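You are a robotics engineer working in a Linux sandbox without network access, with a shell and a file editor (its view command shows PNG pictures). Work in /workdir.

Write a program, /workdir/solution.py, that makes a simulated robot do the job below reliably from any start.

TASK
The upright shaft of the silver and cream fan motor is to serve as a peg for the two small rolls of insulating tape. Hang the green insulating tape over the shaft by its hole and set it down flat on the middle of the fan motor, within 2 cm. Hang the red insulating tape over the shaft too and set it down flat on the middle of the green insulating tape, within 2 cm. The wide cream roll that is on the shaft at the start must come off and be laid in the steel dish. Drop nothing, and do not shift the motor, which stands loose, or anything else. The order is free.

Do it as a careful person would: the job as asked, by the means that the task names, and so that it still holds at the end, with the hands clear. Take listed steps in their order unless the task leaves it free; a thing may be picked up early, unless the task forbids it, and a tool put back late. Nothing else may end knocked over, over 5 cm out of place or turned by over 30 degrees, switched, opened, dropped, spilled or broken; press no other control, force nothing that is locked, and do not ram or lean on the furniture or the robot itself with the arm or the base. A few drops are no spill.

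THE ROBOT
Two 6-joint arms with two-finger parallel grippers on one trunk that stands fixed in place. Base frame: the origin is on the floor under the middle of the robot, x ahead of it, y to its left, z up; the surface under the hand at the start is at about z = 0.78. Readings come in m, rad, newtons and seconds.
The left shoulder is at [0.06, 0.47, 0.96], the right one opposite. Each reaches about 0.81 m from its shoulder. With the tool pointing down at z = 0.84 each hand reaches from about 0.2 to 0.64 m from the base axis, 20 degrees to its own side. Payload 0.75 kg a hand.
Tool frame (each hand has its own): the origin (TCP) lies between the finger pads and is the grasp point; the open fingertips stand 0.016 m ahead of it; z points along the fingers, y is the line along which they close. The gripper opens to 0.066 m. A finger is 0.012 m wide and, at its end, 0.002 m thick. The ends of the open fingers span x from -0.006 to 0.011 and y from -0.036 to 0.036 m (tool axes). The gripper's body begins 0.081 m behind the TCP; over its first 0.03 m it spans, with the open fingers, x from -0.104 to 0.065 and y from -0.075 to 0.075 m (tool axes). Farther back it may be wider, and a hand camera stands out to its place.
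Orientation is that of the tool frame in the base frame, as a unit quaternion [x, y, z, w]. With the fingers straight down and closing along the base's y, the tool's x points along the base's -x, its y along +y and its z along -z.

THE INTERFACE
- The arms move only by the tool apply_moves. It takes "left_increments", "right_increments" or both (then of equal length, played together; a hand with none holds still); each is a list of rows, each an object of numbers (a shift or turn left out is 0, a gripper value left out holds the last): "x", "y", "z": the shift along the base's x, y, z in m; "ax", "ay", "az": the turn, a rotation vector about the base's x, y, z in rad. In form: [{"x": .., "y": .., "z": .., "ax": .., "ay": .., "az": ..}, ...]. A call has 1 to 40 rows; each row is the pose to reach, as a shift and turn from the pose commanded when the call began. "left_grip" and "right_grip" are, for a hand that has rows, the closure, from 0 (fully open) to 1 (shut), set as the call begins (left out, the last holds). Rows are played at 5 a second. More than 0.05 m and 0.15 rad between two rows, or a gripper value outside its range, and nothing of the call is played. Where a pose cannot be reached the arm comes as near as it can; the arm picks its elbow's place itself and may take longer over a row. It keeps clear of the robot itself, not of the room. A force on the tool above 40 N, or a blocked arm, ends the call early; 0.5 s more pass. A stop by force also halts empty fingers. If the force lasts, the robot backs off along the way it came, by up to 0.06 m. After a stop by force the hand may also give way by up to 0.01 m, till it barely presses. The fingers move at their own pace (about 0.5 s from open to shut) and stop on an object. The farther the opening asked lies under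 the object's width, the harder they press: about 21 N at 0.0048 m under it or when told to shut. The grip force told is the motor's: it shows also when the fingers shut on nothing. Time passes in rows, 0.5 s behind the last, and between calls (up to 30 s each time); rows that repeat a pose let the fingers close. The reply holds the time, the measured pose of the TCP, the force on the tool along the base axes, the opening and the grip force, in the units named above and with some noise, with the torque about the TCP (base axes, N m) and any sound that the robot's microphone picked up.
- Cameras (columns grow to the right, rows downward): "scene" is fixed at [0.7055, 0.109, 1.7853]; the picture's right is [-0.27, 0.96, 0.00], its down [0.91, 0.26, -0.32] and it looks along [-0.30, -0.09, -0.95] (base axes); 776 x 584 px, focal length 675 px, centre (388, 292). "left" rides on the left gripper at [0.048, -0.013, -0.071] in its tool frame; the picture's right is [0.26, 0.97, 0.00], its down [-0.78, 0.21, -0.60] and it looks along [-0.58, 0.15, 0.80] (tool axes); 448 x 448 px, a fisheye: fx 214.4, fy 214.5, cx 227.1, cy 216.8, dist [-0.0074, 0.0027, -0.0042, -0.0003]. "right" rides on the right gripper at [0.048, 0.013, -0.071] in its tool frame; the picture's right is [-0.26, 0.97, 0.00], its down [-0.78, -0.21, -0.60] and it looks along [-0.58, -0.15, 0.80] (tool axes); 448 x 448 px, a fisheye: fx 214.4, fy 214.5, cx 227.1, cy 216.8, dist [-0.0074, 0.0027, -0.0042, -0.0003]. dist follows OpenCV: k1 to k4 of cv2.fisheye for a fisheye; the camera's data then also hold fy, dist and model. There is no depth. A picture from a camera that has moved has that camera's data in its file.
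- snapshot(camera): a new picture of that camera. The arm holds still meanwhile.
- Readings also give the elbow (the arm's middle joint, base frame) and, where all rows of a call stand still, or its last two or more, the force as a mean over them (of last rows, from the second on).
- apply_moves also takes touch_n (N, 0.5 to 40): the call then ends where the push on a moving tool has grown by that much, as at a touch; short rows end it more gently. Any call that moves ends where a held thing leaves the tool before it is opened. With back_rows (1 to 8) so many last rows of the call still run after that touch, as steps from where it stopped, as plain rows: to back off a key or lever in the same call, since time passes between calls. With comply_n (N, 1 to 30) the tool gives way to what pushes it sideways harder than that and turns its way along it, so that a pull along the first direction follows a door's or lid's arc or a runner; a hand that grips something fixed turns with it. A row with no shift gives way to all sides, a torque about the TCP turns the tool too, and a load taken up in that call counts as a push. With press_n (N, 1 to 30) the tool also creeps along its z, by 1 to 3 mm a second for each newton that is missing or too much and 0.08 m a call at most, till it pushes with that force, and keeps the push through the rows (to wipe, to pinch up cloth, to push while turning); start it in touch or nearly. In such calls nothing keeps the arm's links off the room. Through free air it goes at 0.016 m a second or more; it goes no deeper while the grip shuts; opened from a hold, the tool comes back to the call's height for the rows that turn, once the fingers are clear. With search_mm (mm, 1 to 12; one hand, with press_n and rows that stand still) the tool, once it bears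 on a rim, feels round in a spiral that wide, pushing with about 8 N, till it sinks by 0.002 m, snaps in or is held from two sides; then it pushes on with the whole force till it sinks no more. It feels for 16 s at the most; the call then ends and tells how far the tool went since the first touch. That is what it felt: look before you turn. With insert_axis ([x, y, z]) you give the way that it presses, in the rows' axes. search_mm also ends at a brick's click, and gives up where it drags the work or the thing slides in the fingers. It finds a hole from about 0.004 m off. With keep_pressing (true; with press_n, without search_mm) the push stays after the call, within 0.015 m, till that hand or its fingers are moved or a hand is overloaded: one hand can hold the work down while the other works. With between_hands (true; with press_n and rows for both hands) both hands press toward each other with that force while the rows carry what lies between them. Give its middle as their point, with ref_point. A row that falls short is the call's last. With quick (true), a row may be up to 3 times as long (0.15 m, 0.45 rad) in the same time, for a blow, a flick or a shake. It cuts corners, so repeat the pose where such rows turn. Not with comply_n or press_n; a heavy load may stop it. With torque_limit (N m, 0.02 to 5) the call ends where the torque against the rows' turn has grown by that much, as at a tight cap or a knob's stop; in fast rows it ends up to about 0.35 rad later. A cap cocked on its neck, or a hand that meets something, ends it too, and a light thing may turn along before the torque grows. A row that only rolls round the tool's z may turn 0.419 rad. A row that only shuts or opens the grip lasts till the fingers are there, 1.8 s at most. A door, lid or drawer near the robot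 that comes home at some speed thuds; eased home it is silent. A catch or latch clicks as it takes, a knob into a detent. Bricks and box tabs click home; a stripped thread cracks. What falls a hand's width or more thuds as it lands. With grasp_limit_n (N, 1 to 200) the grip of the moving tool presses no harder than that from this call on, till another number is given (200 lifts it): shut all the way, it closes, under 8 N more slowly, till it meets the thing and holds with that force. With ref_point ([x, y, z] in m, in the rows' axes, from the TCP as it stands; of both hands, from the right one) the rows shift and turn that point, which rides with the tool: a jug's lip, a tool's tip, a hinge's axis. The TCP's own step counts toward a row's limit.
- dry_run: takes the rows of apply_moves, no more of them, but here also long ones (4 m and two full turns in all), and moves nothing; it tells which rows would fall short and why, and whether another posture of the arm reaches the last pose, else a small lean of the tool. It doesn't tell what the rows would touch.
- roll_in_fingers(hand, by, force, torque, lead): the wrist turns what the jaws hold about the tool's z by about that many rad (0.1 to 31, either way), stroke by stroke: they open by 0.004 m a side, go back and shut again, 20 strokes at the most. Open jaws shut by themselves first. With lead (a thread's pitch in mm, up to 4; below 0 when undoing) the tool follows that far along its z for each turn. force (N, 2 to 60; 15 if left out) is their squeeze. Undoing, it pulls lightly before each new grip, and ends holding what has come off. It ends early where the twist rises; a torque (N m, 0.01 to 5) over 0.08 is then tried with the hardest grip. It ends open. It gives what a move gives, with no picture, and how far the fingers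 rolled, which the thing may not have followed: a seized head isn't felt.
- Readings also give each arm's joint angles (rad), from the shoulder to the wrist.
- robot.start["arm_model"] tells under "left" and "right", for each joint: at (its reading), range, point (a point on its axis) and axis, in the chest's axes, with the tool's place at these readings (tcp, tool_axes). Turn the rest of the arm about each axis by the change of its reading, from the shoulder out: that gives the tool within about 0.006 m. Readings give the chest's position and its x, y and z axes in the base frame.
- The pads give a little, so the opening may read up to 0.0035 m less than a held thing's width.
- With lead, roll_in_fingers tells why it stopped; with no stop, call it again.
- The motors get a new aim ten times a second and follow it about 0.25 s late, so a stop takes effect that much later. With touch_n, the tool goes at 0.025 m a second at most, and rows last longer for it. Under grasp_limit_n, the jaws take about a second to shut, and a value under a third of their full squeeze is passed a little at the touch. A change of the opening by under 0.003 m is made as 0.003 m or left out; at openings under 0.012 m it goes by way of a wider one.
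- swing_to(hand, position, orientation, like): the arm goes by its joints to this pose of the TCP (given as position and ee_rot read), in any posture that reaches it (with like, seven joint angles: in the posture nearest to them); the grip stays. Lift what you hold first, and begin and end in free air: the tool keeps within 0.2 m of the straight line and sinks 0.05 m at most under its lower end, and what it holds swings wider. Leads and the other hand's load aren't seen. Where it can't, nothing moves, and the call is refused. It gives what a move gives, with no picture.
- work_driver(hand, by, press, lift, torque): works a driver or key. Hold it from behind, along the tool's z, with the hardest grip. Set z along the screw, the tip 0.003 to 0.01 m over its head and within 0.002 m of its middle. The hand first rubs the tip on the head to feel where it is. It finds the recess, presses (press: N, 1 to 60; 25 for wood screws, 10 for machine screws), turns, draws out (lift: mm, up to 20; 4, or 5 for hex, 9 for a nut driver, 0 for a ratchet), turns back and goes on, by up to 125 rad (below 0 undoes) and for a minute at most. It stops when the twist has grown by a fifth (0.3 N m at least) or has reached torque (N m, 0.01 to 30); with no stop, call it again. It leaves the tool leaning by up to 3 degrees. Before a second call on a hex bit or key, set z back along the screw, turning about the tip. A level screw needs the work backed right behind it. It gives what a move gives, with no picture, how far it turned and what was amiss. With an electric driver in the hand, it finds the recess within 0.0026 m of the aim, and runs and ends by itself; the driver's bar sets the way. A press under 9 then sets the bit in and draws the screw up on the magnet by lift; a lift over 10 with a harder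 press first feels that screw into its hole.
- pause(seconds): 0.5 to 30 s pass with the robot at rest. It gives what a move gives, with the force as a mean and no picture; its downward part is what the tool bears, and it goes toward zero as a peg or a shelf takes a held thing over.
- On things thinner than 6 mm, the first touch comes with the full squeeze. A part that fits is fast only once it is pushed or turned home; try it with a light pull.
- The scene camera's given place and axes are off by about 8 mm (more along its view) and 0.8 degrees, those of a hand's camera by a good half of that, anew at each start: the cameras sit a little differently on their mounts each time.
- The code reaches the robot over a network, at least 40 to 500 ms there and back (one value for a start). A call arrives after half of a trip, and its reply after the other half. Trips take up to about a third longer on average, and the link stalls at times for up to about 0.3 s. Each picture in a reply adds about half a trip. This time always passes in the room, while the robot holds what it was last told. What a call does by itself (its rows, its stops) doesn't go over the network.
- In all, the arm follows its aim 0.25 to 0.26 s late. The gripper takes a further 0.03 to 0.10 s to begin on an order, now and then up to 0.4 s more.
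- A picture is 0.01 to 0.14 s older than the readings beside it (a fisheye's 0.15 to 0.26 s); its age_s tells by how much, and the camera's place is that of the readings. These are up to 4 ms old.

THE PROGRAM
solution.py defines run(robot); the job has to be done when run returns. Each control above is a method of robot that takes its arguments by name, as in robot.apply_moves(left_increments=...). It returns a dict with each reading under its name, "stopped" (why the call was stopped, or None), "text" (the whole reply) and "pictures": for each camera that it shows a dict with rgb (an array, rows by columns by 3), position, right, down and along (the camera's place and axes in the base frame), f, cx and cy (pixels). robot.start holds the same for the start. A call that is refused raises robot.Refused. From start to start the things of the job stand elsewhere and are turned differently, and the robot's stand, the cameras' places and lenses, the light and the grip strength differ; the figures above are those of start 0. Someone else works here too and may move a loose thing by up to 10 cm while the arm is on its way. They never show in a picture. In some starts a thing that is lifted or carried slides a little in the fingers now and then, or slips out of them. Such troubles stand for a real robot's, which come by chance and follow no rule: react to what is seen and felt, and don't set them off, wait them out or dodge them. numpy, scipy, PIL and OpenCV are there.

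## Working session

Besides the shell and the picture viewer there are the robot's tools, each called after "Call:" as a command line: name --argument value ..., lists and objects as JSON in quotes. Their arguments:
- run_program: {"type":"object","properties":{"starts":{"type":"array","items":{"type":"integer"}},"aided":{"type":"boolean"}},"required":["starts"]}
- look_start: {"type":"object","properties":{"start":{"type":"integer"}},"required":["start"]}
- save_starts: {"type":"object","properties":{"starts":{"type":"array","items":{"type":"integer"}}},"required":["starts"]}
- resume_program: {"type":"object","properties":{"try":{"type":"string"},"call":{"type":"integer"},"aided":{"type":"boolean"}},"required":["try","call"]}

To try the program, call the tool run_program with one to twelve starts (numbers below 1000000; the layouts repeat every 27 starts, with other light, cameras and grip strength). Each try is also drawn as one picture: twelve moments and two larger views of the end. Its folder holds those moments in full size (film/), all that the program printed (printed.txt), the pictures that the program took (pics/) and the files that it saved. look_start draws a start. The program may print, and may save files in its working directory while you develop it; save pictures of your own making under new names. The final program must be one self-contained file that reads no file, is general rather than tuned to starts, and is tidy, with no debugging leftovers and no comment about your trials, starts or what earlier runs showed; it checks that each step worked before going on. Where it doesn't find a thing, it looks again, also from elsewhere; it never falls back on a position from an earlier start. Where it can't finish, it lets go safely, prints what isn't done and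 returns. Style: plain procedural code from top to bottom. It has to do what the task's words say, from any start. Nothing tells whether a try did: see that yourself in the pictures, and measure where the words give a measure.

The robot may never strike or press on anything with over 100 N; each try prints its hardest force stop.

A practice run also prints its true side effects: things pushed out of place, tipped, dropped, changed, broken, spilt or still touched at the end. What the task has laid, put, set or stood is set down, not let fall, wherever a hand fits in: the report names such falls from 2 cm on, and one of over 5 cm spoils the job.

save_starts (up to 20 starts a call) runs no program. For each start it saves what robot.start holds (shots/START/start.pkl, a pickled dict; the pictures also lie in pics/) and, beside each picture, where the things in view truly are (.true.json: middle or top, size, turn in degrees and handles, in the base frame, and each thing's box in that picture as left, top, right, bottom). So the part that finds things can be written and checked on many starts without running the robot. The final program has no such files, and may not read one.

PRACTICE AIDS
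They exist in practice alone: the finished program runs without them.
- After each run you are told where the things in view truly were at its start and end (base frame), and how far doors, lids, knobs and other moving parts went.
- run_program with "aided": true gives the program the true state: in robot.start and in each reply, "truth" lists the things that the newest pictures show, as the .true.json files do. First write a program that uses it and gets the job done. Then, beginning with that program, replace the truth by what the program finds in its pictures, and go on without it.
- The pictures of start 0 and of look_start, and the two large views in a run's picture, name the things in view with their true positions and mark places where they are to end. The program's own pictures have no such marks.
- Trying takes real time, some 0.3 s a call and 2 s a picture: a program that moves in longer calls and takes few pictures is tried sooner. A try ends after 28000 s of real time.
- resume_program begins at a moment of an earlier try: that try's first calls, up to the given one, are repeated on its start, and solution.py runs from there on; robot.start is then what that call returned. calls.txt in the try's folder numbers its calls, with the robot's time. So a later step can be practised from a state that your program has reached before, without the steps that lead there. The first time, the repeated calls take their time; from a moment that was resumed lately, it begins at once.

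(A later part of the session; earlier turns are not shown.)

Call:
run_program --starts '[21,25,8,3,5,7,9,16,18,22,23,24]' --aided true

```text
start 21: the program ran to its end; ended at 236 s after 165 calls; force stops 0; side effects: none; picture: runs/016_start21/film.png
truly, at the start (base frame, m): masking tape middle [0.45, 0.1, 0.864], turned -90.0 degrees; screw dish top [0.588, 0.4, 0.796], turned 97.0 degrees; insulating tape middle [0.383, -0.186, 0.789], turned 85.0 degrees; ceiling fan motor middle [0.45, 0.1, 0.821], turned -90.0 degrees; insulating tape middle [0.488, -0.051, 0.789], turned -178.0 degrees; fan motor shaft middle [0.45, 0.1, 0.911], turned to -0.0 degrees (shut 0.0, open 360.0); steel parts dish middle [0.588, 0.4, 0.803], turned 97.0 degrees
truly, at the end (base frame, m): masking tape middle [0.589, 0.399, 0.808], turned -65.0 degrees; screw dish top [0.588, 0.4, 0.796], turned 97.0 degrees; ceiling fan motor middle [0.45, 0.1, 0.821], turned -90.0 degrees; insulating tape middle [0.452, 0.103, 0.891], turned -166.0 degrees; steel parts dish middle [0.588, 0.4, 0.803], turned 97.0 degrees; test socket switch middle [0.623, -0.673, 0.834], turned to -9.0 degrees (shut -9.0, open 9.0); router supply switch middle [0.623, -0.735, 0.834], turned to -9.0 degrees (shut -9.0, open 9.0); fan motor shaft middle [0.45, 0.1, 0.911], turned to -0.0 degrees (shut 0.0, open 360.0)
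truly, parts that move: fan motor shaft turns from 0 (shut) to 360 (open) degrees: -0 at the start, -0 to -0 on the way, -0 at the end; test socket switch turns from -9 (shut) to 9 (open) degrees: -9 at the start, -9 to -9 on the way, -9 at the end; router supply switch turns from -9 (shut) to 9 (open) degrees: -9 at the start, -9 to -9 on the way, -9 at the end; steel terminal screw turns from 0 (shut) to 1080 (open) degrees: 0 at the start, 0 to 0 on the way, 0 at the end; brass terminal screw turns from 0 (shut) to 1080 (open) degrees: 360 at the start, 360 to 360 on the way, 360 at the end; bit case lid turns from 0 (shut) to 165 (open) degrees: -0 at the start, -0 to -0 on the way, -0 at the end; large fibre router front antenna turns from 4 (shut) to 95 (open) degrees: 4.4 at the start, 4.4 to 4.4 on the way, 4.4 at the end; pliers handle turns from 0 (shut) to 32 (open) degrees: 0 at the start, 0 to 0 on the way, 0 at the end
Done: the cream roll lies in the dish, the green tape on the motor and the red tape on the green one.

start 25: the program ran to its end; ended at 179 s after 145 calls; force stops 0; side effects: none; picture: runs/016_start25/film.png
truly, at the start (base frame, m): masking tape middle [0.5, 0.1, 0.864], turned -90.0 degrees; screw dish top [0.668, 0.324, 0.796], turned -22.0 degrees; insulating tape middle [0.441, -0.127, 0.789], turned -39.0 degrees; ceiling fan motor middle [0.5, 0.1, 0.821], turned -90.0 degrees; insulating tape middle [0.542, -0.047, 0.789], turned -80.0 degrees; fan motor shaft middle [0.5, 0.1, 0.911], turned to -0.0 degrees (shut 0.0, open 360.0)
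truly, at the end (base frame, m): masking tape middle [0.667, 0.322, 0.808], turned -74.0 degrees; screw dish top [0.668, 0.324, 0.796], turned -22.0 degrees; insulating tape middle [0.5, 0.101, 0.872], turned -28.0 degrees; ceiling fan motor middle [0.5, 0.1, 0.821], turned -90.0 degrees; insulating tape middle [0.499, 0.101, 0.891], turned -69.0 degrees; test socket switch middle [0.673, -0.673, 0.834], turned to -9.0 degrees (shut -9.0, open 9.0); steel parts dish middle [0.668, 0.324, 0.803], turned -22.0 degrees
truly, parts that move: fan motor shaft turns from 0 (shut) to 360 (open) degrees: -0 at the start, -0 to -0 on the way, 0 at the end; test socket switch turns from -9 (shut) to 9 (open) degrees: -9 at the start, -9 to -9 on the way, -9 at the end; router supply switch turns from -9 (shut) to 9 (open) degrees: -9 at the start, -9 to -9 on the way, -9 at the end; steel terminal screw turns from 0 (shut) to 1080 (open) degrees: 0 at the start, 0 to 0 on the way, 0 at the end; brass terminal screw turns from 0 (shut) to 1080 (open) degrees: 360 at the start, 360 to 360 on the way, 360 at the end; bit case lid turns from 0 (shut) to 165 (open) degrees: -0 at the start, -0 to -0 on the way, -0 at the end; pliers handle turns from 0 (shut) to 32 (open) degrees: 0 at the start, 0 to 0 on the way, 0 at the end
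Done: the cream roll lies in the dish, the green tape on the motor and the red tape on the green one.

start 8: the program ran to its end; ended at 259 s after 201 calls; force stops 0; side effects: none; picture: runs/016_start8/film.png
truly, at the start (base frame, m): masking tape middle [0.45, 0.05, 0.864], turned -90.0 degrees; screw dish top [0.593, 0.239, 0.796], turned -76.0 degrees; insulating tape middle [0.375, -0.136, 0.789], turned -57.0 degrees; ceiling fan motor middle [0.45, 0.05, 0.821], turned -90.0 degrees; insulating tape middle [0.485, -0.079, 0.789], turned 86.0 degrees; fan motor shaft middle [0.45, 0.05, 0.911], turned to -0.0 degrees (shut 0.0, open 360.0); steel parts dish middle [0.593, 0.239, 0.803], turned -76.0 degrees
truly, at the end (base frame, m): masking tape middle [0.591, 0.238, 0.808], turned -82.0 degrees; screw dish top [0.593, 0.239, 0.796], turned -76.0 degrees; insulating tape middle [0.451, 0.052, 0.872], turned -50.0 degrees; ceiling fan motor middle [0.45, 0.05, 0.821], turned -90.0 degrees; insulating tape middle [0.45, 0.05, 0.891], turned 96.0 degrees; test socket switch middle [0.623, -0.723, 0.834], turned to -9.0 degrees (shut -9.0, open 9.0)
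truly, parts that move: fan motor shaft turns from 0 (shut) to 360 (open) degrees: -0 at the start, -0 to -0 on the way, -0 at the end; test socket switch turns from -9 (shut) to 9 (open) degrees: -9 at the start, -9 to -9 on the way, -9 at the end; steel terminal screw turns from 0 (shut) to 1080 (open) degrees: 0 at the start, 0 to 0 on the way, 0 at the end; brass terminal screw turns from 0 (shut) to 1080 (open) degrees: 360 at the start, 360 to 360 on the way, 360 at the end; bit case lid turns from 0 (shut) to 165 (open) degrees: -0 at the start, -0 to -0 on the way, -0 at the end; iron thermostat dial turns from 0 (shut) to 240 (open) degrees: 0 at the start, 0 to 0 on the way, 0 at the end
Starting the step afresh, because the arm was stopped in row 7 (left hand): the held thing left the tool; the commanded pose is now the measured one.
Starting the step afresh, because the green tape is no longer where it was.
Done: the cream roll lies in the dish, the green tape on the motor and the red tape on the green one.

start 3: the program ran to its end; ended at 183 s after 136 calls; force stops 0; side effects: none; picture: runs/016_start3/film.png
truly, at the start (base frame, m): masking tape middle [0.45, 0.05, 0.864], turned -90.0 degrees; screw dish top [0.628, 0.331, 0.796], turned 112.0 degrees; insulating tape middle [0.368, -0.218, 0.789], turned 92.0 degrees; ceiling fan motor middle [0.45, 0.05, 0.821], turned -90.0 degrees; insulating tape middle [0.471, -0.124, 0.789], turned -46.0 degrees; fan motor shaft middle [0.45, 0.05, 0.911], turned to -0.0 degrees (shut 0.0, open 360.0)
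truly, at the end (base frame, m): masking tape middle [0.627, 0.33, 0.808], turned -65.0 degrees; screw dish top [0.628, 0.331, 0.796], turned 112.0 degrees; insulating tape middle [0.451, 0.05, 0.872], turned 80.0 degrees; ceiling fan motor middle [0.45, 0.05, 0.821], turned -90.0 degrees; insulating tape middle [0.451, 0.052, 0.891], turned -33.0 degrees; test socket switch middle [0.623, -0.723, 0.834], turned to -9.0 degrees (shut -9.0, open 9.0); steel parts dish middle [0.628, 0.331, 0.803], turned 112.0 degrees
truly, parts that move: fan motor shaft turns from 0 (shut) to 360 (open) degrees: -0 at the start, -0 to -0 on the way, 0 at the end; test socket switch turns from -9 (shut) to 9 (open) degrees: -9 at the start, -9 to -9 on the way, -9 at the end; steel terminal screw turns from 0 (shut) to 1080 (open) degrees: 0 at the start, 0 to 0 on the way, 0 at the end; brass terminal screw turns from 0 (shut) to 1080 (open) degrees: 360 at the start, 360 to 360 on the way, 360 at the end; bit case lid turns from 0 (shut) to 165 (open) degrees: -0 at the start, -0 to -0 on the way, -0 at the end; large fibre router front antenna turns from 4 (shut) to 95 (open) degrees: 4.4 at the start, 4.4 to 4.4 on the way, 4.4 at the end
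Done: the cream roll lies in the dish, the green tape on the motor and the red tape on the green one.

start 5: the program ran to its end; ended at 236 s after 180 calls; force stops 2, the hardest at 40 N; side effects: none; picture: runs/016_start5/film.png
truly, at the start (base frame, m): masking tape middle [0.5, 0.05, 0.864], turned -90.0 degrees; screw dish top [0.639, 0.34, 0.796], turned -88.0 degrees; insulating tape middle [0.426, -0.237, 0.789], turned -163.0 degrees; ceiling fan motor middle [0.5, 0.05, 0.821], turned -90.0 degrees; insulating tape middle [0.543, -0.088, 0.789], turned -118.0 degrees; fan motor shaft middle [0.5, 0.05, 0.911], turned to -0.0 degrees (shut 0.0, open 360.0)
truly, at the end (base frame, m): masking tape middle [0.639, 0.339, 0.808], turned -64.0 degrees; screw dish top [0.639, 0.34, 0.796], turned -88.0 degrees; insulating tape middle [0.5, 0.051, 0.872], turned -143.0 degrees; ceiling fan motor middle [0.5, 0.05, 0.821], turned -90.0 degrees; insulating tape middle [0.502, 0.049, 0.891], turned -177.0 degrees; steel parts dish middle [0.639, 0.34, 0.803], turned -88.0 degrees; test socket switch middle [0.673, -0.723, 0.834], turned to -9.0 degrees (shut -9.0, open 9.0)
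truly, parts that move: fan motor shaft turns from 0 (shut) to 360 (open) degrees: -0 at the start, -0 to -0 on the way, 0 at the end; test socket switch turns from -9 (shut) to 9 (open) degrees: -9 at the start, -9 to -9 on the way, -9 at the end; steel terminal screw turns from 0 (shut) to 1080 (open) degrees: 0 at the start, 0 to 0 on the way, 0 at the end; brass terminal screw turns from 0 (shut) to 1080 (open) degrees: 360 at the start, 360 to 360 on the way, 360 at the end; bit case lid turns from 0 (shut) to 165 (open) degrees: -0 at the start, -0 to -0 on the way, -0 at the end; large fibre router front antenna turns from 4 (shut) to 95 (open) degrees: 4.4 at the start, 4.4 to 4.4 on the way, 4.4 at the end; pliers handle turns from 0 (shut) to 32 (open) degrees: 0 at the start, 0 to 0 on the way, 0 at the end
Starting the step afresh, because the arm was stopped in row 10 (right hand): the held thing left the tool; the commanded pose is now the measured one.
Trying again, because the arm was stopped in row 2 (right hand): the force on the tool passed its limit at 40 N (the readings are from after the stop); the commanded pose is now the measured one.
Trying again, because the arm was stopped in row 4 (right hand): the force on the tool passed its limit at 40 N (the readings are from after the stop); the commanded pose is now the measured one.
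Done: the cream roll lies in the dish, the green tape on the motor and the red tape on the green one.

start 7: the program ran to its end; ended at 249 s after 155 calls; force stops 0; side effects: none; picture: runs/016_start7/film.png
truly, at the start (base frame, m): masking tape middle [0.45, 0.1, 0.864], turned -90.0 degrees; screw dish top [0.632, 0.413, 0.796], turned -27.0 degrees; insulating tape middle [0.347, -0.116, 0.789], turned -131.0 degrees; ceiling fan motor middle [0.45, 0.1, 0.821], turned -90.0 degrees; insulating tape middle [0.497, -0.082, 0.789], turned 52.0 degrees; fan motor shaft middle [0.45, 0.1, 0.911], turned to -0.0 degrees (shut 0.0, open 360.0); steel parts dish middle [0.632, 0.413, 0.803], turned -27.0 degrees
truly, at the end (base frame, m): masking tape middle [0.63, 0.413, 0.808], turned -63.0 degrees; screw dish top [0.632, 0.413, 0.796], turned -27.0 degrees; insulating tape middle [0.451, 0.102, 0.872], turned -149.0 degrees; ceiling fan motor middle [0.45, 0.1, 0.821], turned -90.0 degrees; insulating tape middle [0.452, 0.101, 0.891], turned 70.0 degrees; test socket switch middle [0.623, -0.673, 0.834], turned to -9.0 degrees (shut -9.0, open 9.0); steel parts dish middle [0.632, 0.413, 0.803], turned -27.0 degrees; router supply switch middle [0.623, -0.735, 0.834], turned to -9.0 degrees (shut -9.0, open 9.0)
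truly, parts that move: fan motor shaft turns from 0 (shut) to 360 (open) degrees: -0 at the start, -0 to -0 on the way, -0 at the end; test socket switch turns from -9 (shut) to 9 (open) degrees: -9 at the start, -9 to -9 on the way, -9 at the end; router supply switch turns from -9 (shut) to 9 (open) degrees: -9 at the start, -9 to -9 on the way, -9 at the end; steel terminal screw turns from 0 (shut) to 1080 (open) degrees: 0 at the start, 0 to 0 on the way, 0 at the end; brass terminal screw turns from 0 (shut) to 1080 (open) degrees: 360 at the start, 360 to 360 on the way, 360 at the end; bit case lid turns from 0 (shut) to 165 (open) degrees: -0 at the start, -0 to -0 on the way, -0 at the end; large fibre router front antenna turns from 4 (shut) to 95 (open) degrees: 4.4 at the start, 4.4 to 4.4 on the way, 4.4 at the end; pliers handle turns from 0 (shut) to 32 (open) degrees: 0 at the start, 0 to 0 on the way, 0 at the end
Starting the step afresh, because the red tape has slid to the fingertips.
Done: the cream roll lies in the dish, the green tape on the motor and the red tape on the green one.

start 9: the program ran to its end; ended at 261 s after 153 calls; force stops 0; side effects: none; picture: runs/016_start9/film.png
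truly, at the start (base frame, m): masking tape middle [0.45, 0.05, 0.864], turned -90.0 degrees; screw dish top [0.628, 0.303, 0.796], turned -62.0 degrees; insulating tape middle [0.341, -0.175, 0.789], turned -83.0 degrees; ceiling fan motor middle [0.45, 0.05, 0.821], turned -90.0 degrees; insulating tape middle [0.505, -0.095, 0.789], turned -14.0 degrees; fan motor shaft middle [0.45, 0.05, 0.911], turned to -0.0 degrees (shut 0.0, open 360.0); steel parts dish middle [0.628, 0.303, 0.803], turned -62.0 degrees
truly, at the end (base frame, m): masking tape middle [0.627, 0.302, 0.808], turned -68.0 degrees; screw dish top [0.628, 0.303, 0.796], turned -62.0 degrees; insulating tape middle [0.451, 0.053, 0.872], turned -133.0 degrees; ceiling fan motor middle [0.45, 0.05, 0.821], turned -90.0 degrees; insulating tape middle [0.452, 0.054, 0.891], turned 0.0 degrees; test socket switch middle [0.623, -0.723, 0.834], turned to -9.0 degrees (shut -9.0, open 9.0); steel parts dish middle [0.628, 0.303, 0.803], turned -62.0 degrees
truly, parts that move: fan motor shaft turns from 0 (shut) to 360 (open) degrees: -0 at the start, -0 to -0 on the way, 0 at the end; test socket switch turns from -9 (shut) to 9 (open) degrees: -9 at the start, -9 to -9 on the way, -9 at the end; steel terminal screw turns from 0 (shut) to 1080 (open) degrees: 0 at the start, 0 to 0 on the way, 0 at the end; brass terminal screw turns from 0 (shut) to 1080 (open) degrees: 360 at the start, 360 to 360 on the way, 360 at the end; skirt's neutral contact slides from 0 (shut) to 2 (open) mm: -0 at the start, -0 to -0 on the way, -0 at the end; bit case lid turns from 0 (shut) to 165 (open) degrees: -0 at the start, -0 to -0 on the way, -0 at the end; large fibre router front antenna turns from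 4 (shut) to 95 (open) degrees: 4.4 at the start, 4.4 to 4.4 on the way, 4.4 at the end
Done: the cream roll lies in the dish, the green tape on the motor and the red tape on the green one.

start 16: the program ran to its end; ended at 219 s after 145 calls; force stops 0; side effects: none; picture: runs/016_start16/film.png
truly, at the start (base frame, m): masking tape middle [0.5, 0.05, 0.864], turned -90.0 degrees; screw dish top [0.652, 0.285, 0.796], turned -139.0 degrees; insulating tape middle [0.373, -0.159, 0.789], turned 117.0 degrees; ceiling fan motor middle [0.5, 0.05, 0.821], turned -90.0 degrees; insulating tape middle [0.547, -0.127, 0.789], turned -136.0 degrees; fan motor shaft middle [0.5, 0.05, 0.911], turned to -0.0 degrees (shut 0.0, open 360.0); steel parts dish middle [0.652, 0.285, 0.803], turned -139.0 degrees
truly, at the end (base frame, m): masking tape middle [0.651, 0.284, 0.808], turned -70.0 degrees; screw dish top [0.652, 0.285, 0.796], turned -139.0 degrees; insulating tape middle [0.501, 0.051, 0.872], turned 97.0 degrees; ceiling fan motor middle [0.5, 0.05, 0.821], turned -90.0 degrees; insulating tape middle [0.502, 0.053, 0.891], turned -118.0 degrees; test socket switch middle [0.673, -0.723, 0.834], turned to -9.0 degrees (shut -9.0, open 9.0)
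truly, parts that move: fan motor shaft turns from 0 (shut) to 360 (open) degrees: -0 at the start, -0 to -0 on the way, -0 at the end; test socket switch turns from -9 (shut) to 9 (open) degrees: -9 at the start, -9 to -9 on the way, -9 at the end; steel terminal screw turns from 0 (shut) to 1080 (open) degrees: 0 at the start, 0 to 0 on the way, 0 at the end; brass terminal screw turns from 0 (shut) to 1080 (open) degrees: 360 at the start, 360 to 360 on the way, 360 at the end; bit case lid turns from 0 (shut) to 165 (open) degrees: -0 at the start, -0 to -0 on the way, -0 at the end; large fibre router front antenna turns from 4 (shut) to 95 (open) degrees: 4.4 at the start, 4.4 to 4.4 on the way, 4.4 at the end; pliers handle turns from 0 (shut) to 32 (open) degrees: 0 at the start, 0 to 0 on the way, 0 at the end
Done: the cream roll lies in the dish, the green tape on the motor and the red tape on the green one.

start 18: the program ran to its end; ended at 202 s after 145 calls; force stops 0; side effects: none; picture: runs/016_start18/film.png
truly, at the start (base frame, m): masking tape middle [0.45, 0.1, 0.864], turned -90.0 degrees; screw dish top [0.606, 0.334, 0.796], turned -46.0 degrees; insulating tape middle [0.385, -0.147, 0.789], turned 60.0 degrees; ceiling fan motor middle [0.45, 0.1, 0.821], turned -90.0 degrees; insulating tape middle [0.491, -0.079, 0.789], turned -162.0 degrees; fan motor shaft middle [0.45, 0.1, 0.911], turned to -0.0 degrees (shut 0.0, open 360.0); steel parts dish middle [0.606, 0.334, 0.803], turned -46.0 degrees
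truly, at the end (base frame, m): masking tape middle [0.604, 0.333, 0.808], turned -72.0 degrees; screw dish top [0.606, 0.334, 0.796], turned -46.0 degrees; insulating tape middle [0.451, 0.101, 0.872], turned 73.0 degrees; ceiling fan motor middle [0.45, 0.1, 0.821], turned -90.0 degrees; insulating tape middle [0.453, 0.103, 0.891], turned -148.0 degrees; test socket switch middle [0.623, -0.673, 0.834], turned to -9.0 degrees (shut -9.0, open 9.0); steel parts dish middle [0.606, 0.334, 0.803], turned -46.0 degrees; router supply switch middle [0.623, -0.735, 0.834], turned to -9.0 degrees (shut -9.0, open 9.0); test lamp switch middle [0.623, -0.797, 0.834], turned to -9.0 degrees (shut -9.0, open 9.0)
truly, parts that move: fan motor shaft turns from 0 (shut) to 360 (open) degrees: -0 at the start, -0 to -0 on the way, 0 at the end; test socket switch turns from -9 (shut) to 9 (open) degrees: -9 at the start, -9 to -9 on the way, -9 at the end; router supply switch turns from -9 (shut) to 9 (open) degrees: -9 at the start, -9 to -9 on the way, -9 at the end; test lamp switch turns from -9 (shut) to 9 (open) degrees: -9 at the start, -9 to -9 on the way, -9 at the end; steel terminal screw turns from 0 (shut) to 1080 (open) degrees: 0 at the start, 0 to 0 on the way, 0 at the end; brass terminal screw turns from 0 (shut) to 1080 (open) degrees: 360 at the start, 360 to 360 on the way, 360 at the end; bit case lid turns from 0 (shut) to 165 (open) degrees: -0 at the start, -0 to -0 on the way, -0 at the end; large fibre router front antenna turns from 4 (shut) to 95 (open) degrees: 4.4 at the start, 4.4 to 4.4 on the way, 4.4 at the end
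Done: the cream roll lies in the dish, the green tape on the motor and the red tape on the green one.

start 22: the program ran to its end; ended at 203 s after 143 calls; force stops 0; side effects: none; picture: runs/016_start22/film.png
truly, at the start (base frame, m): masking tape middle [0.45, 0.1, 0.864], turned -90.0 degrees; screw dish top [0.601, 0.406, 0.796], turned -50.0 degrees; insulating tape middle [0.362, -0.125, 0.789], turned 27.0 degrees; ceiling fan motor middle [0.45, 0.1, 0.821], turned -90.0 degrees; insulating tape middle [0.472, -0.103, 0.789], turned 97.0 degrees; fan motor shaft middle [0.45, 0.1, 0.911], turned to -0.0 degrees (shut 0.0, open 360.0); steel parts dish middle [0.601, 0.406, 0.803], turned -50.0 degrees
truly, at the end (base frame, m): masking tape middle [0.6, 0.404, 0.808], turned -62.0 degrees; screw dish top [0.601, 0.406, 0.796], turned -51.0 degrees; insulating tape middle [0.45, 0.101, 0.872], turned -28.0 degrees; ceiling fan motor middle [0.45, 0.1, 0.821], turned -90.0 degrees; insulating tape middle [0.452, 0.101, 0.891], turned 111.0 degrees; steel parts dish middle [0.601, 0.406, 0.803], turned -51.0 degrees; test socket switch middle [0.623, -0.673, 0.834], turned to -9.0 degrees (shut -9.0, open 9.0); router supply switch middle [0.623, -0.735, 0.834], turned to -9.0 degrees (shut -9.0, open 9.0)
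truly, parts that move: fan motor shaft turns from 0 (shut) to 360 (open) degrees: -0 at the start, -0 to -0 on the way, 0 at the end; test socket switch turns from -9 (shut) to 9 (open) degrees: -9 at the start, -9 to -9 on the way, -9 at the end; router supply switch turns from -9 (shut) to 9 (open) degrees: -9 at the start, -9 to -9 on the way, -9 at the end; steel terminal screw turns from 0 (shut) to 1080 (open) degrees: 0 at the start, 0 to 0 on the way, 0 at the end; brass terminal screw turns from 0 (shut) to 1080 (open) degrees: 360 at the start, 360 to 360 on the way, 360 at the end; bit case lid turns from 0 (shut) to 165 (open) degrees: -0 at the start, -0 to -0 on the way, -0 at the end; large fibre router front antenna turns from 4 (shut) to 95 (open) degrees: 4.4 at the start, 4.4 to 4.4 on the way, 4.4 at the end
Starting the step afresh, because the green tape is no longer where it was.
Done: the cream roll lies in the dish, the green tape on the motor and the red tape on the green one.

start 23: the program ran to its end; ended at 181 s after 142 calls; force stops 0; side effects: none; picture: runs/016_start23/film.png
truly, at the start (base frame, m): masking tape middle [0.5, 0.0, 0.864], turned -90.0 degrees; screw dish top [0.66, 0.226, 0.796], turned -145.0 degrees; insulating tape middle [0.399, -0.232, 0.789], turned -120.0 degrees; ceiling fan motor middle [0.5, 0.0, 0.821], turned -90.0 degrees; insulating tape middle [0.529, -0.206, 0.789], turned 117.0 degrees; fan motor shaft middle [0.5, 0.0, 0.911], turned to -0.0 degrees (shut 0.0, open 360.0); steel parts dish middle [0.66, 0.226, 0.803], turned -145.0 degrees
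truly, at the end (base frame, m): masking tape middle [0.657, 0.225, 0.808], turned -74.0 degrees; screw dish top [0.66, 0.226, 0.796], turned -145.0 degrees; insulating tape middle [0.509, 0.002, 0.872], turned -139.0 degrees; ceiling fan motor middle [0.5, 0.0, 0.821], turned -90.0 degrees; insulating tape middle [0.509, 0.004, 0.891], turned 102.0 degrees
truly, parts that move: fan motor shaft turns from 0 (shut) to 360 (open) degrees: -0 at the start, -0 to -0 on the way, -0 at the end; steel terminal screw turns from 0 (shut) to 1080 (open) degrees: 0 at the start, 0 to 0 on the way, 0 at the end; brass terminal screw turns from 0 (shut) to 1080 (open) degrees: 360 at the start, 360 to 360 on the way, 360 at the end; bit case lid turns from 0 (shut) to 165 (open) degrees: -0 at the start, -0 to -0 on the way, -0 at the end; large fibre router front antenna turns from 4 (shut) to 95 (open) degrees: 4.4 at the start, 4.4 to 4.4 on the way, 4.4 at the end
Done: the cream roll lies in the dish, the green tape on the motor and the red tape on the green one.

start 24: the program ran to its end; ended at 234 s after 146 calls; force stops 0; side effects: none; picture: runs/016_start24/film.png
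truly, at the start (base frame, m): masking tape middle [0.4, 0.05, 0.864], turned -90.0 degrees; screw dish top [0.55, 0.358, 0.796], turned 72.0 degrees; insulating tape middle [0.377, -0.273, 0.789], turned -44.0 degrees; ceiling fan motor middle [0.4, 0.05, 0.821], turned -90.0 degrees; insulating tape middle [0.423, -0.163, 0.789], turned -45.0 degrees; fan motor shaft middle [0.4, 0.05, 0.911], turned to -0.0 degrees (shut 0.0, open 360.0)
truly, at the end (base frame, m): masking tape middle [0.549, 0.356, 0.808], turned -62.0 degrees; screw dish top [0.55, 0.358, 0.796], turned 72.0 degrees; insulating tape middle [0.403, 0.05, 0.872], turned -47.0 degrees; ceiling fan motor middle [0.4, 0.05, 0.821], turned -90.0 degrees; insulating tape middle [0.401, 0.052, 0.891], turned -27.0 degrees; steel parts dish middle [0.55, 0.358, 0.803], turned 72.0 degrees; test socket switch middle [0.573, -0.723, 0.834], turned to -9.0 degrees (shut -9.0, open 9.0); router supply switch middle [0.573, -0.785, 0.834], turned to -9.0 degrees (shut -9.0, open 9.0)
truly, parts that move: fan motor shaft turns from 0 (shut) to 360 (open) degrees: -0 at the start, -0 to -0 on the way, -0 at the end; test socket switch turns from -9 (shut) to 9 (open) degrees: -9 at the start, -9 to -9 on the way, -9 at the end; router supply switch turns from -9 (shut) to 9 (open) degrees: -9 at the start, -9 to -9 on the way, -9 at the end; brass terminal screw turns from 0 (shut) to 1080 (open) degrees: 360 at the start, 360 to 360 on the way, 360 at the end; bit case lid turns from 0 (shut) to 165 (open) degrees: -0 at the start, -0 to -0 on the way, -0 at the end; large fibre router front antenna turns from 4 (shut) to 95 (open) degrees: 4.4 at the start, 4.4 to 4.4 on the way, 4.4 at the end; pliers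 handle turns from 0 (shut) to 32 (open) degrees: 0 at the start, 0 to 0 on the way, 0 at the end
Done: the cream roll lies in the dish, the green tape on the motor and the red tape on the green one.
```

```bash
cd /workdir; python dev/summ.py 016 | cut -c1-420; n=$(grep -n "force on the tool" runs/016_start5/log.txt | head -1 | cut -d: -f1); sed -n "$((n-22)),$((n+26))p" runs/016_start5/log.txt | cut -c1-180 | grep -v "offsets"
```

```text
016_start3 136 calls l36/0 r36/35 r40/0 | low  | slides 
016_start5 180 calls l36/0 r44/0 r44/0 [115 A: the arm was stopped in row 10 (right hand): the held thing left the] r44/70 [136 T: the arm was stopped in row 2 (right hand): the force on the tool pa] [137 T: the arm was stopped in row 4 (right hand): the force on the tool pa] | low  | slides #76r 2mm 9d
016_start7 155 calls l36/0 r44/35 r48/0 [107 A: the red tape has slid to the fingertips.] r48/0 | low sf0.55#97 | slides #67r 14mm 4d
016_start8 201 calls l36/0 [25 A: the arm was stopped in row 7 (left hand): the held thing left the t] l36/0 r36/0 [95 A: the green tape is no longer where it was.] r36/0 r44/0 | low Hg0.58#77 | slides 
016_start9 153 calls l36/0 r40/70 r40/0 | low  | slides 
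016_start16 145 calls l36/0 r44/35 r44/0 | low Hc0.53#12 | slides #12c 8mm 4d
016_start18 145 calls l36/0 r40/0 r48/0 | low  | slides 
016_start21 165 calls l36/0 r52/35 r52/0 | low sf0.53#88 | slides 
016_start22 143 calls l36/0 r36/35 [51 A: the green tape is no longer where it was.] r52/90 r52/0 | low  | slides 
016_start23 142 calls l40/0 r40/0 r40/0 | low  | slides 
016_start24 146 calls l36/0 r36/35 r36/0 | low Hg0.62#49 | slides #65r 12mm 0d
016_start25 145 calls l36/0 r52/0 r52/0 | low  | slides 
 118  155.5   #68 find steel dish m0.80 at [626.7 318.4 795.3] tilt [-0.4  0.2] sd [2.4 2.7 6.8 0.9 0.9] d [176.7 318.4  13.3] tool 
 118  155.5 GRIP right {'lean': 44, 'swing': 70, 'side': 1} cpu 0.5
 119  164.0 move r [ 536.8  -59.7 1020. ] miss [-5.3  2.8 -4.5] [ 0.6 -0.4] n 1 q [0.71, 0.29, 1.52, 0.04, 0.55, -0.08]
 120  167.3 move r [ 536.8  -59.7 1020. ] miss [-0.2  0.1 -0.8] [0.2 0.4] n 1 q [0.42, 0.7, 0.82, 0.7, 1.34, -1.27]
 121  169.9 gap 0.066 -> 0.066
 122  172.2 move r [536.8 -59.7 894.5] miss [ 2.4 -1.1  3.1] [-0.4 -0.3] n 1 q [0.42, 0.76, 1.12, 0.79, 1.08, -1.56]
 123  172.2   #69 find red tape m0.88 at [531.4 -40.8 779.6] tilt [ 0.9 -0.1] sd [0.2 0.8 0.6 0.5 0.6] d [-5.4 18.9 -0.4] tool [ 36.1   7.8 139.9]
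 124  172.2   #70 find green tape m0.78 at [490.4  57.3 862.2] tilt [-0.4  0.4] sd [0.5 4.5 0.9 0.7 0.7] d [-4.2 18.4 -0.3] tool [-94.9  43.1 151.3]
 124  172.2   #71 find fan motor m0.66 at [491.7  56.1 851.8] tilt [-0.8  1.3] sd [0.3 1.6 0.5 0.5 0.3] d [-3.  19.6 -0.2] tool [-86.7  42.2 157.8]
 125  175.2 move r [535.3 -41.4 834.5] miss [ 0.7 -0.1 -0.7] [-0.2  0.2] n 1 q [0.47, 0.92, 1.04, 0.82, 1.03, -1.6]
 126  175.2   #72 find red tape m0.89 at [535.6 -40.6 781.2] tilt [-0.2  0.2] sd [0.1 0.5 0.3 0.3 0.3] d [0.3 0.9 1.1] tool [11.5  1.6 72.9]
 127  177.3 move r [535.1 -39.7 796.6] miss [ 0.5 -0.9  0. ] [-0.2 -0.2] n 1 q [0.47, 0.99, 1.03, 0.85, 0.99, -1.65]
 128  177.3   #73 find red tape m0.88 at [534.8 -39.6 780.7] tilt [-0.2 -0.3] sd [0.2 0.5 0.1 0.3 0.2] d [-0.3  0.1  0.7] tool [-11.5   1.3  44. ]
 130  180.5 move r [535.  -40.2 794.5] miss [0.1 0.5 0.5] [-0.1  0.2] n 2 q [0.53, 1.1, 0.82, 0.8, 1.06, -1.56]
 131  180.5   #74 find red tape m0.80 at [534.9 -41.5 779.9] tilt [-0.   0.7] sd [0.1 0.3 0.1 0.2 0.2] d [-0.1 -1.4 -0.1] tool [16.1  1.2 16. ]
 132  182.4 gap 0 -> 0.0594
 133  182.4   truth [('insulat', (0.541, -0.048, 0.79), 0)]
 133  182.4   #75 find red tape m0.81 at [536.4 -39.3 780.3] tilt [0.2 0.2] sd [0.2 0.3 0.1 0.2 0.2] d [-0.4 -0.1  0.1] tool [16.1  0.4 15.9]
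 136  186.2 STOPPED stopped in row 2 (right hand): the force on the tool passed its limit at 40 N (the readings are from after the stop); the commanded pose is now the measured one
 136  186.2 move r [536.4 -39.3 820.3] miss [ -3.6  -5.3 -21.3] [1.5 1.7] n 3 q [0.53, 1.07, 0.8, 0.77, 1.12, -1.5]
 136  186.2 PRINT Trying again, because the arm was stopped in row 2 (right hand): the force on the tool passed its limit at 40 N (the readings are from after the stop); the comman
 137  187.8 STOPPED stopped in row 4 (right hand): the force on the tool passed its limit at 40 N (the readings are from after the stop); the commanded pose is now the measured one
 137  187.8 move r [532.8 -44.5 839.1] miss [ -7.2  -5.4 -37.4] [3.1 2.2] n 1 q [0.52, 1.07, 0.8, 0.77, 1.18, -1.51]
 137  187.8 PRINT Trying again, because the arm was stopped in row 4 (right hand): the force on the tool passed its limit at 40 N (the readings are from after the stop); the comman
 139  190.2 move r [525.7 -49.9 841.7] miss [-1.9  0.9  2.5] [ 0.2 -0.3] n 2 q [0.52, 0.99, 0.82, 0.78, 1.22, -1.57]
 140  190.2   truth [('insulat', (0.53, -0.056, 0.854), 8)]
 140  190.2   #76 find red tape m0.85 at [525.3 -50.  844.8] tilt [-3.4  8. ] sd [0.2 0.3 0.1 0.7 1.6] d [ 1.  -1.6  0.5] tool [17.1 -0.1 14.3]
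 142  194.6 move r [525.7 -49.9 985. ] miss [-0.6 -0.   0.7] [-0.1 -0.1] n 2 q [0.48, 0.85, 0.7, 0.89, 1.36, -1.37]
 143  194.6   truth [('insulat', (0.532, -0.057, 0.995), 1)]
 143  194.6   #77 find red tape m0.95 at [525.4 -48.8 985.5] tilt [-0.  -0.2] sd [0.2 0.3 0.1 0.2 0.2] d [-0.2  0.4 -0. ] tool [16.8 -0.1 14.7]
 144  198.6 move r [525.7 -49.9 985. ] miss [-6.7 -7.8 -2.1] [-0.4  3.2] n 1 q [0.74, 0.39, 1.49, -0.1, 0.35, 0.05]
 145  198.6   truth [('insulat', (0.523, -0.067, 0.989), 4)]
 145  198.6   #78 find red tape m0.80 at [518.3 -57.7 982.9] tilt [-0.2  3.1] sd [0.2 0.2 0.1 0.2 0.7] d [-0.7 -0.   0. ] tool [17.2  0.4 14.2]
 147  201.7 move r [468.7   6.2 985. ] miss [-2.1  0.3 -1.3] [0.7 0.4] n 2 q [0.86, 0.42, 1.45, -0.0, 0.34, -0.02]
 148  201.7   truth [('insulat', (0.473, -0.003, 0.99), 1)]
 148  201.7   #79 find red tape m0.88 at [467.5   6.3 983.6] tilt [0.2 0.3] sd [0.3 0.2 0.1 0.2 0.2] d [ 0.6 -0.2  0.1] tool [16.9 -0.2 14.4]
 148  201.7   #80 find fan motor m0.74 at [496.3  62.  856. ] tilt [-0.2 -0. ] sd [0.4 0.4 0.6 0.4 0.4] d [ 1.6 25.5  4. ] tool [ 82.4  12.  140. ]
 150  205.4 move r [496.   62.3 978. ] miss [ 0.8  1.2 -1.8] [0.3 0.1] n 2 q [0.88, 0.65, 1.08, -0.03, 0.48, 0.02]
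 151  205.4   truth [('insulat', (0.504, 0.054, 0.987), 1)]
 151  205.4   #81 find red tape m0.88 at [497.4  63.7 976.1] tilt [0.3 0.2] sd [0.3 0.2 0.1 0.2 0.2] d [ 0.1 -0.2 -0. ] tool [16.9 -0.3 14.3]
 151  205.4   #82 find fan motor m0.78 at [496.8  62.9 850. ] tilt [0.9 0.6] sd [1.  0.8 1.2 0.4 0.5] d [ 0.8  0.7 -2.1] tool [118.5  -3.5  89.1]
 152  207.4 move r [500.3  65.4 938.2] miss [-0.5 -1.9  0.1] [-0.5  0.1] n 1 q [0.88, 0.68, 1.15, -0.04, 0.37, 0.03]
 153  207.4   truth [('insulat', (0.504, 0.052, 0.947), 1)]
```

```bash
cd /workdir; awk '$1>=70 && $1<=98' runs/016_start23/log.txt | cut -c1-180 | grep -v "offsets" | head -48
```

```text
  70   95.7 move r [ 407.5 -248.   985. ] miss [ 0.8 -4.5  1. ] [-0.3  0.6] n 1 q [0.56, -0.19, 2.12, 0.02, 0.51, 0.04]
  71   95.7   truth [('insulat', (0.405, -0.241, 0.996), 2)]
  71   95.7   #38 find green tape m0.85 at [ 408.3 -252.9  985.7] tilt [-0.   0.4] sd [0.2 0.1 0.1 0.2 0.2] d [-0.1 -0.1 -0. ] tool [13.8  0.  16.1]
  72   99.2 move r [483.3 -30.2 985. ] miss [-0.6 -0.9 -3.2] [0.3 0.2] n 1 q [0.8, 0.46, 1.27, 0.05, 0.72, 0.02]
  73   99.2   truth [('insulat', (0.475, -0.018, 0.989), 1)]
  73   99.2   #39 find green tape m0.79 at [482.5 -31.3 981.5] tilt [0.4 0.4] sd [0.2 0.1 0.1 0.2 0.2] d [-0.2 -0.1  0.1] tool [14.   0.1 15.9]
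  73   99.2   #40 find fan motor m0.93 at [507.6 -10.  852.4] tilt [ 0.7 -1.2] sd [0.3 0.2 0.7 0.3 0.4] d [-3.5 -8.6  0.4] tool [ 71.7  -3.1 135.9]
  74  101.2 move r [509.9 -15.3 978. ] miss [-0.7  0.2 -0. ] [ 0.7 -0.4] n 1 q [0.79, 0.57, 1.1, 0.06, 0.77, 0.05]
  75  101.2   truth [('insulat', (0.5, 0.001, 0.985), 1)]
  75  101.2   #41 find green tape m0.78 at [509.2 -15.3 977.6] tilt [ 0.8 -0.4] sd [0.2 0.1 0.1 0.3 0.2] d [-0.1 -0.  -0. ] tool [14.   0.2 15.8]
  75  101.2   #42 find fan motor m0.89 at [509.7 -16.3 853. ] tilt [0. 0.] sd [0.3 0.2 0.8 0.3 0.4] d [-0.2 -0.9  1. ] tool [ 94.9  -2.3 110.6]
  77  104.3 move r [509.6 -15.7 938.1] miss [ 0.7 -0.6 -4. ] [0.2 0. ] n 2 q [0.79, 0.6, 1.2, 0.07, 0.64, 0.03]
  78  104.3   truth [('insulat', (0.501, 0.0, 0.942), 1)]
  78  104.3   #43 find green tape m0.70 at [510.2 -16.6 933.8] tilt [ 0.3 -0.1] sd [0.2 0.1 0.1 0.2 0.2] d [ 0.1 -0.  -0. ] tool [14.   0.1 15.9]
  78  104.3   #44 find fan motor m0.93 at [509.9 -16.1 853.2] tilt [0.4 0.3] sd [0.2 0.2 0.4 0.2 0.2] d [ 0.2 -0.4  1.1] tool [66.2  0.6 77.2]
  79  106.4 move r [510.2 -13.5 892.8] miss [-0.2 -1.  -0.6] [ 0.1 -0.2] n 1 q [0.79, 0.64, 1.27, 0.06, 0.52, 0.03]
  80  106.4   truth [('insulat', (0.5, -0.001, 0.901), 1)]
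  80  106.4   #45 find green tape m0.69 at [509.9 -14.5 891.6] tilt [ 0.2 -0.2] sd [0.2 0.1 0.1 0.2 0.2] d [ 0.  0. -0.] tool [14.   0.1 15.9]
  80  106.4   #46 find fan motor m0.86 at [511.1 -13.2 851.6] tilt [-0.1 -0.1] sd [0.2 0.1 0.2 0.2 0.3] d [ 0.9  0.3 -0.6] tool [38.8  0.1 47.4]
  83  110.3 move r [510.8 -13.8 869.4] miss [ 0.2 -0.7 -1.5] [0.1 0. ] n 3 q [0.79, 0.68, 1.29, 0.06, 0.47, 0.03]
  84  110.3   truth [('insulat', (0.501, 0.0, 0.877), 1)]
  84  110.3   #47 find green tape m0.67 at [511.2 -14.7 867.5] tilt [-0.1 -0.2] sd [0.2 0.2 0.1 0.2 0.2] d [0.  0.  0.1] tool [13.9  0.1 15.9]
  85  111.7 move r [510.8 -13.8 860.4] miss [ 0.8 -1.3  3.2] [-0.1 -0.1] n 1 q [0.79, 0.68, 1.3, 0.05, 0.46, 0.04]
  86  111.7   truth [('insulat', (0.502, -0.001, 0.873), 0)]
  86  111.7   #48 find green tape m0.66 at [511.8 -15.1 863. ] tilt [0.2 0.2] sd [0.2 0.2 0.1 0.2 0.2] d [ 0.  -0.1 -0. ] tool [14.  -0.  15.9]
  87  113.6 gap 0.066 -> 0.0659
  88  115.2 move r [487.  -39.4 873.6] miss [ -2.8  -1.4 -11.8] [1.  0.6] n 1 q [0.79, 0.59, 1.51, 0.06, 0.36, 0.04]
  89  116.7 move r [481.4 -43.6 899.8] miss [2.2 0.2 1.7] [-0.4 -0. ] n 1 q [0.79, 0.52, 1.49, 0.04, 0.45, 0.05]
  90  117.7 move r [483.6 -43.4 901.5] miss [-0.2  0.3  0.9] [-0.1 -0. ] n 1 q [0.79, 0.52, 1.49, 0.04, 0.45, 0.06]
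  91  117.7   truth [('insulat', (0.502, -0.001, 0.872), 0)]
  91  117.7   #49 find green tape m0.95 at [511.3 -14.3 862.7] tilt [0.  0.2] sd [0.4 0.3 0.2 0.3 0.3] d [ 0.5 -0.5  0.2] tool [-1.9  0.8 62.8]
  91  117.7   #50 find fan motor m0.74 at [510.1 -13.3 852.7] tilt [0. 0.] sd [0.2 0.2 0.3 0.2 0.3] d [-0.7  0.5  0.8] tool [ 4.5  2.4 70.4]
  92  120.2 move r [ 483.4  -43.1 1000. ] miss [-0.4  0.4 -0.1] [-0.  -0.1] n 1 q [0.79, 0.42, 1.32, 0.04, 0.72, 0.06]
  94  122.2   #51 find red tape m0.85 at [ 538.9 -203.4  755.9] tilt [-0.  -0.4] sd [0.4 0.3 4.3 0.9 0.9] d [  88.9 -203.4  -74.1] tool 
  94  122.2   #52 find green tape m0.81 at [510.1   3.4 840.8] tilt [ 0.1 -0.5] sd [0.6 1.1 4.1 0.9 0.9] d [60.1  3.4 10.8] tool 
  94  122.2   #53 find cream roll m0.91 at [665.8 224.4 791.7] tilt [-0.4 -0.4] sd [0.4 1.7 3.2 0.7 0.7] d [215.8 224.4 -38.3] tool 
  94  122.2   #54 find fan motor m0.82 at [508.4   3.7 832.4] tilt [-0.4  0. ] sd [0.4 0.8 3.6 0.7 0.4] d [ 58.4   3.7 -19.6] tool 
  94  122.2   #55 find steel dish m0.73 at [667.5 219.6 786.7] tilt [-0.3 -0.3] sd [0.6 2.5 4.2 0.8 0.7] d [217.5 219.6   4.7] tool 
  94  122.2 GRIP right {'lean': 40, 'swing': 0, 'side': 1} cpu 0.1
  95  132.9 move r [ 540.8 -204.  1020. ] miss [ 1.9 -3.4 -0.2] [-0.2  0.4] n 1 q [0.5, 0.06, 1.76, 0.03, 0.62, 0.07]
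  96  134.2 gap 0.066 -> 0.0659
  97  136.6 move r [ 540.8 -204.   894.5] miss [ 1.4 -1.4  1.2] [-0.3  0.1] n 1 q [0.5, 0.24, 1.98, 0.08, 0.22, 0.02]
  98  136.6   #56 find red tape m0.87 at [ 535.1 -221.1  777. ] tilt [0.5 0.4] sd [0.6 0.3 0.6 0.7 0.6] d [ -5.7 -17.1  -3. ] tool [ 52.4  -9.7 120.5]
```

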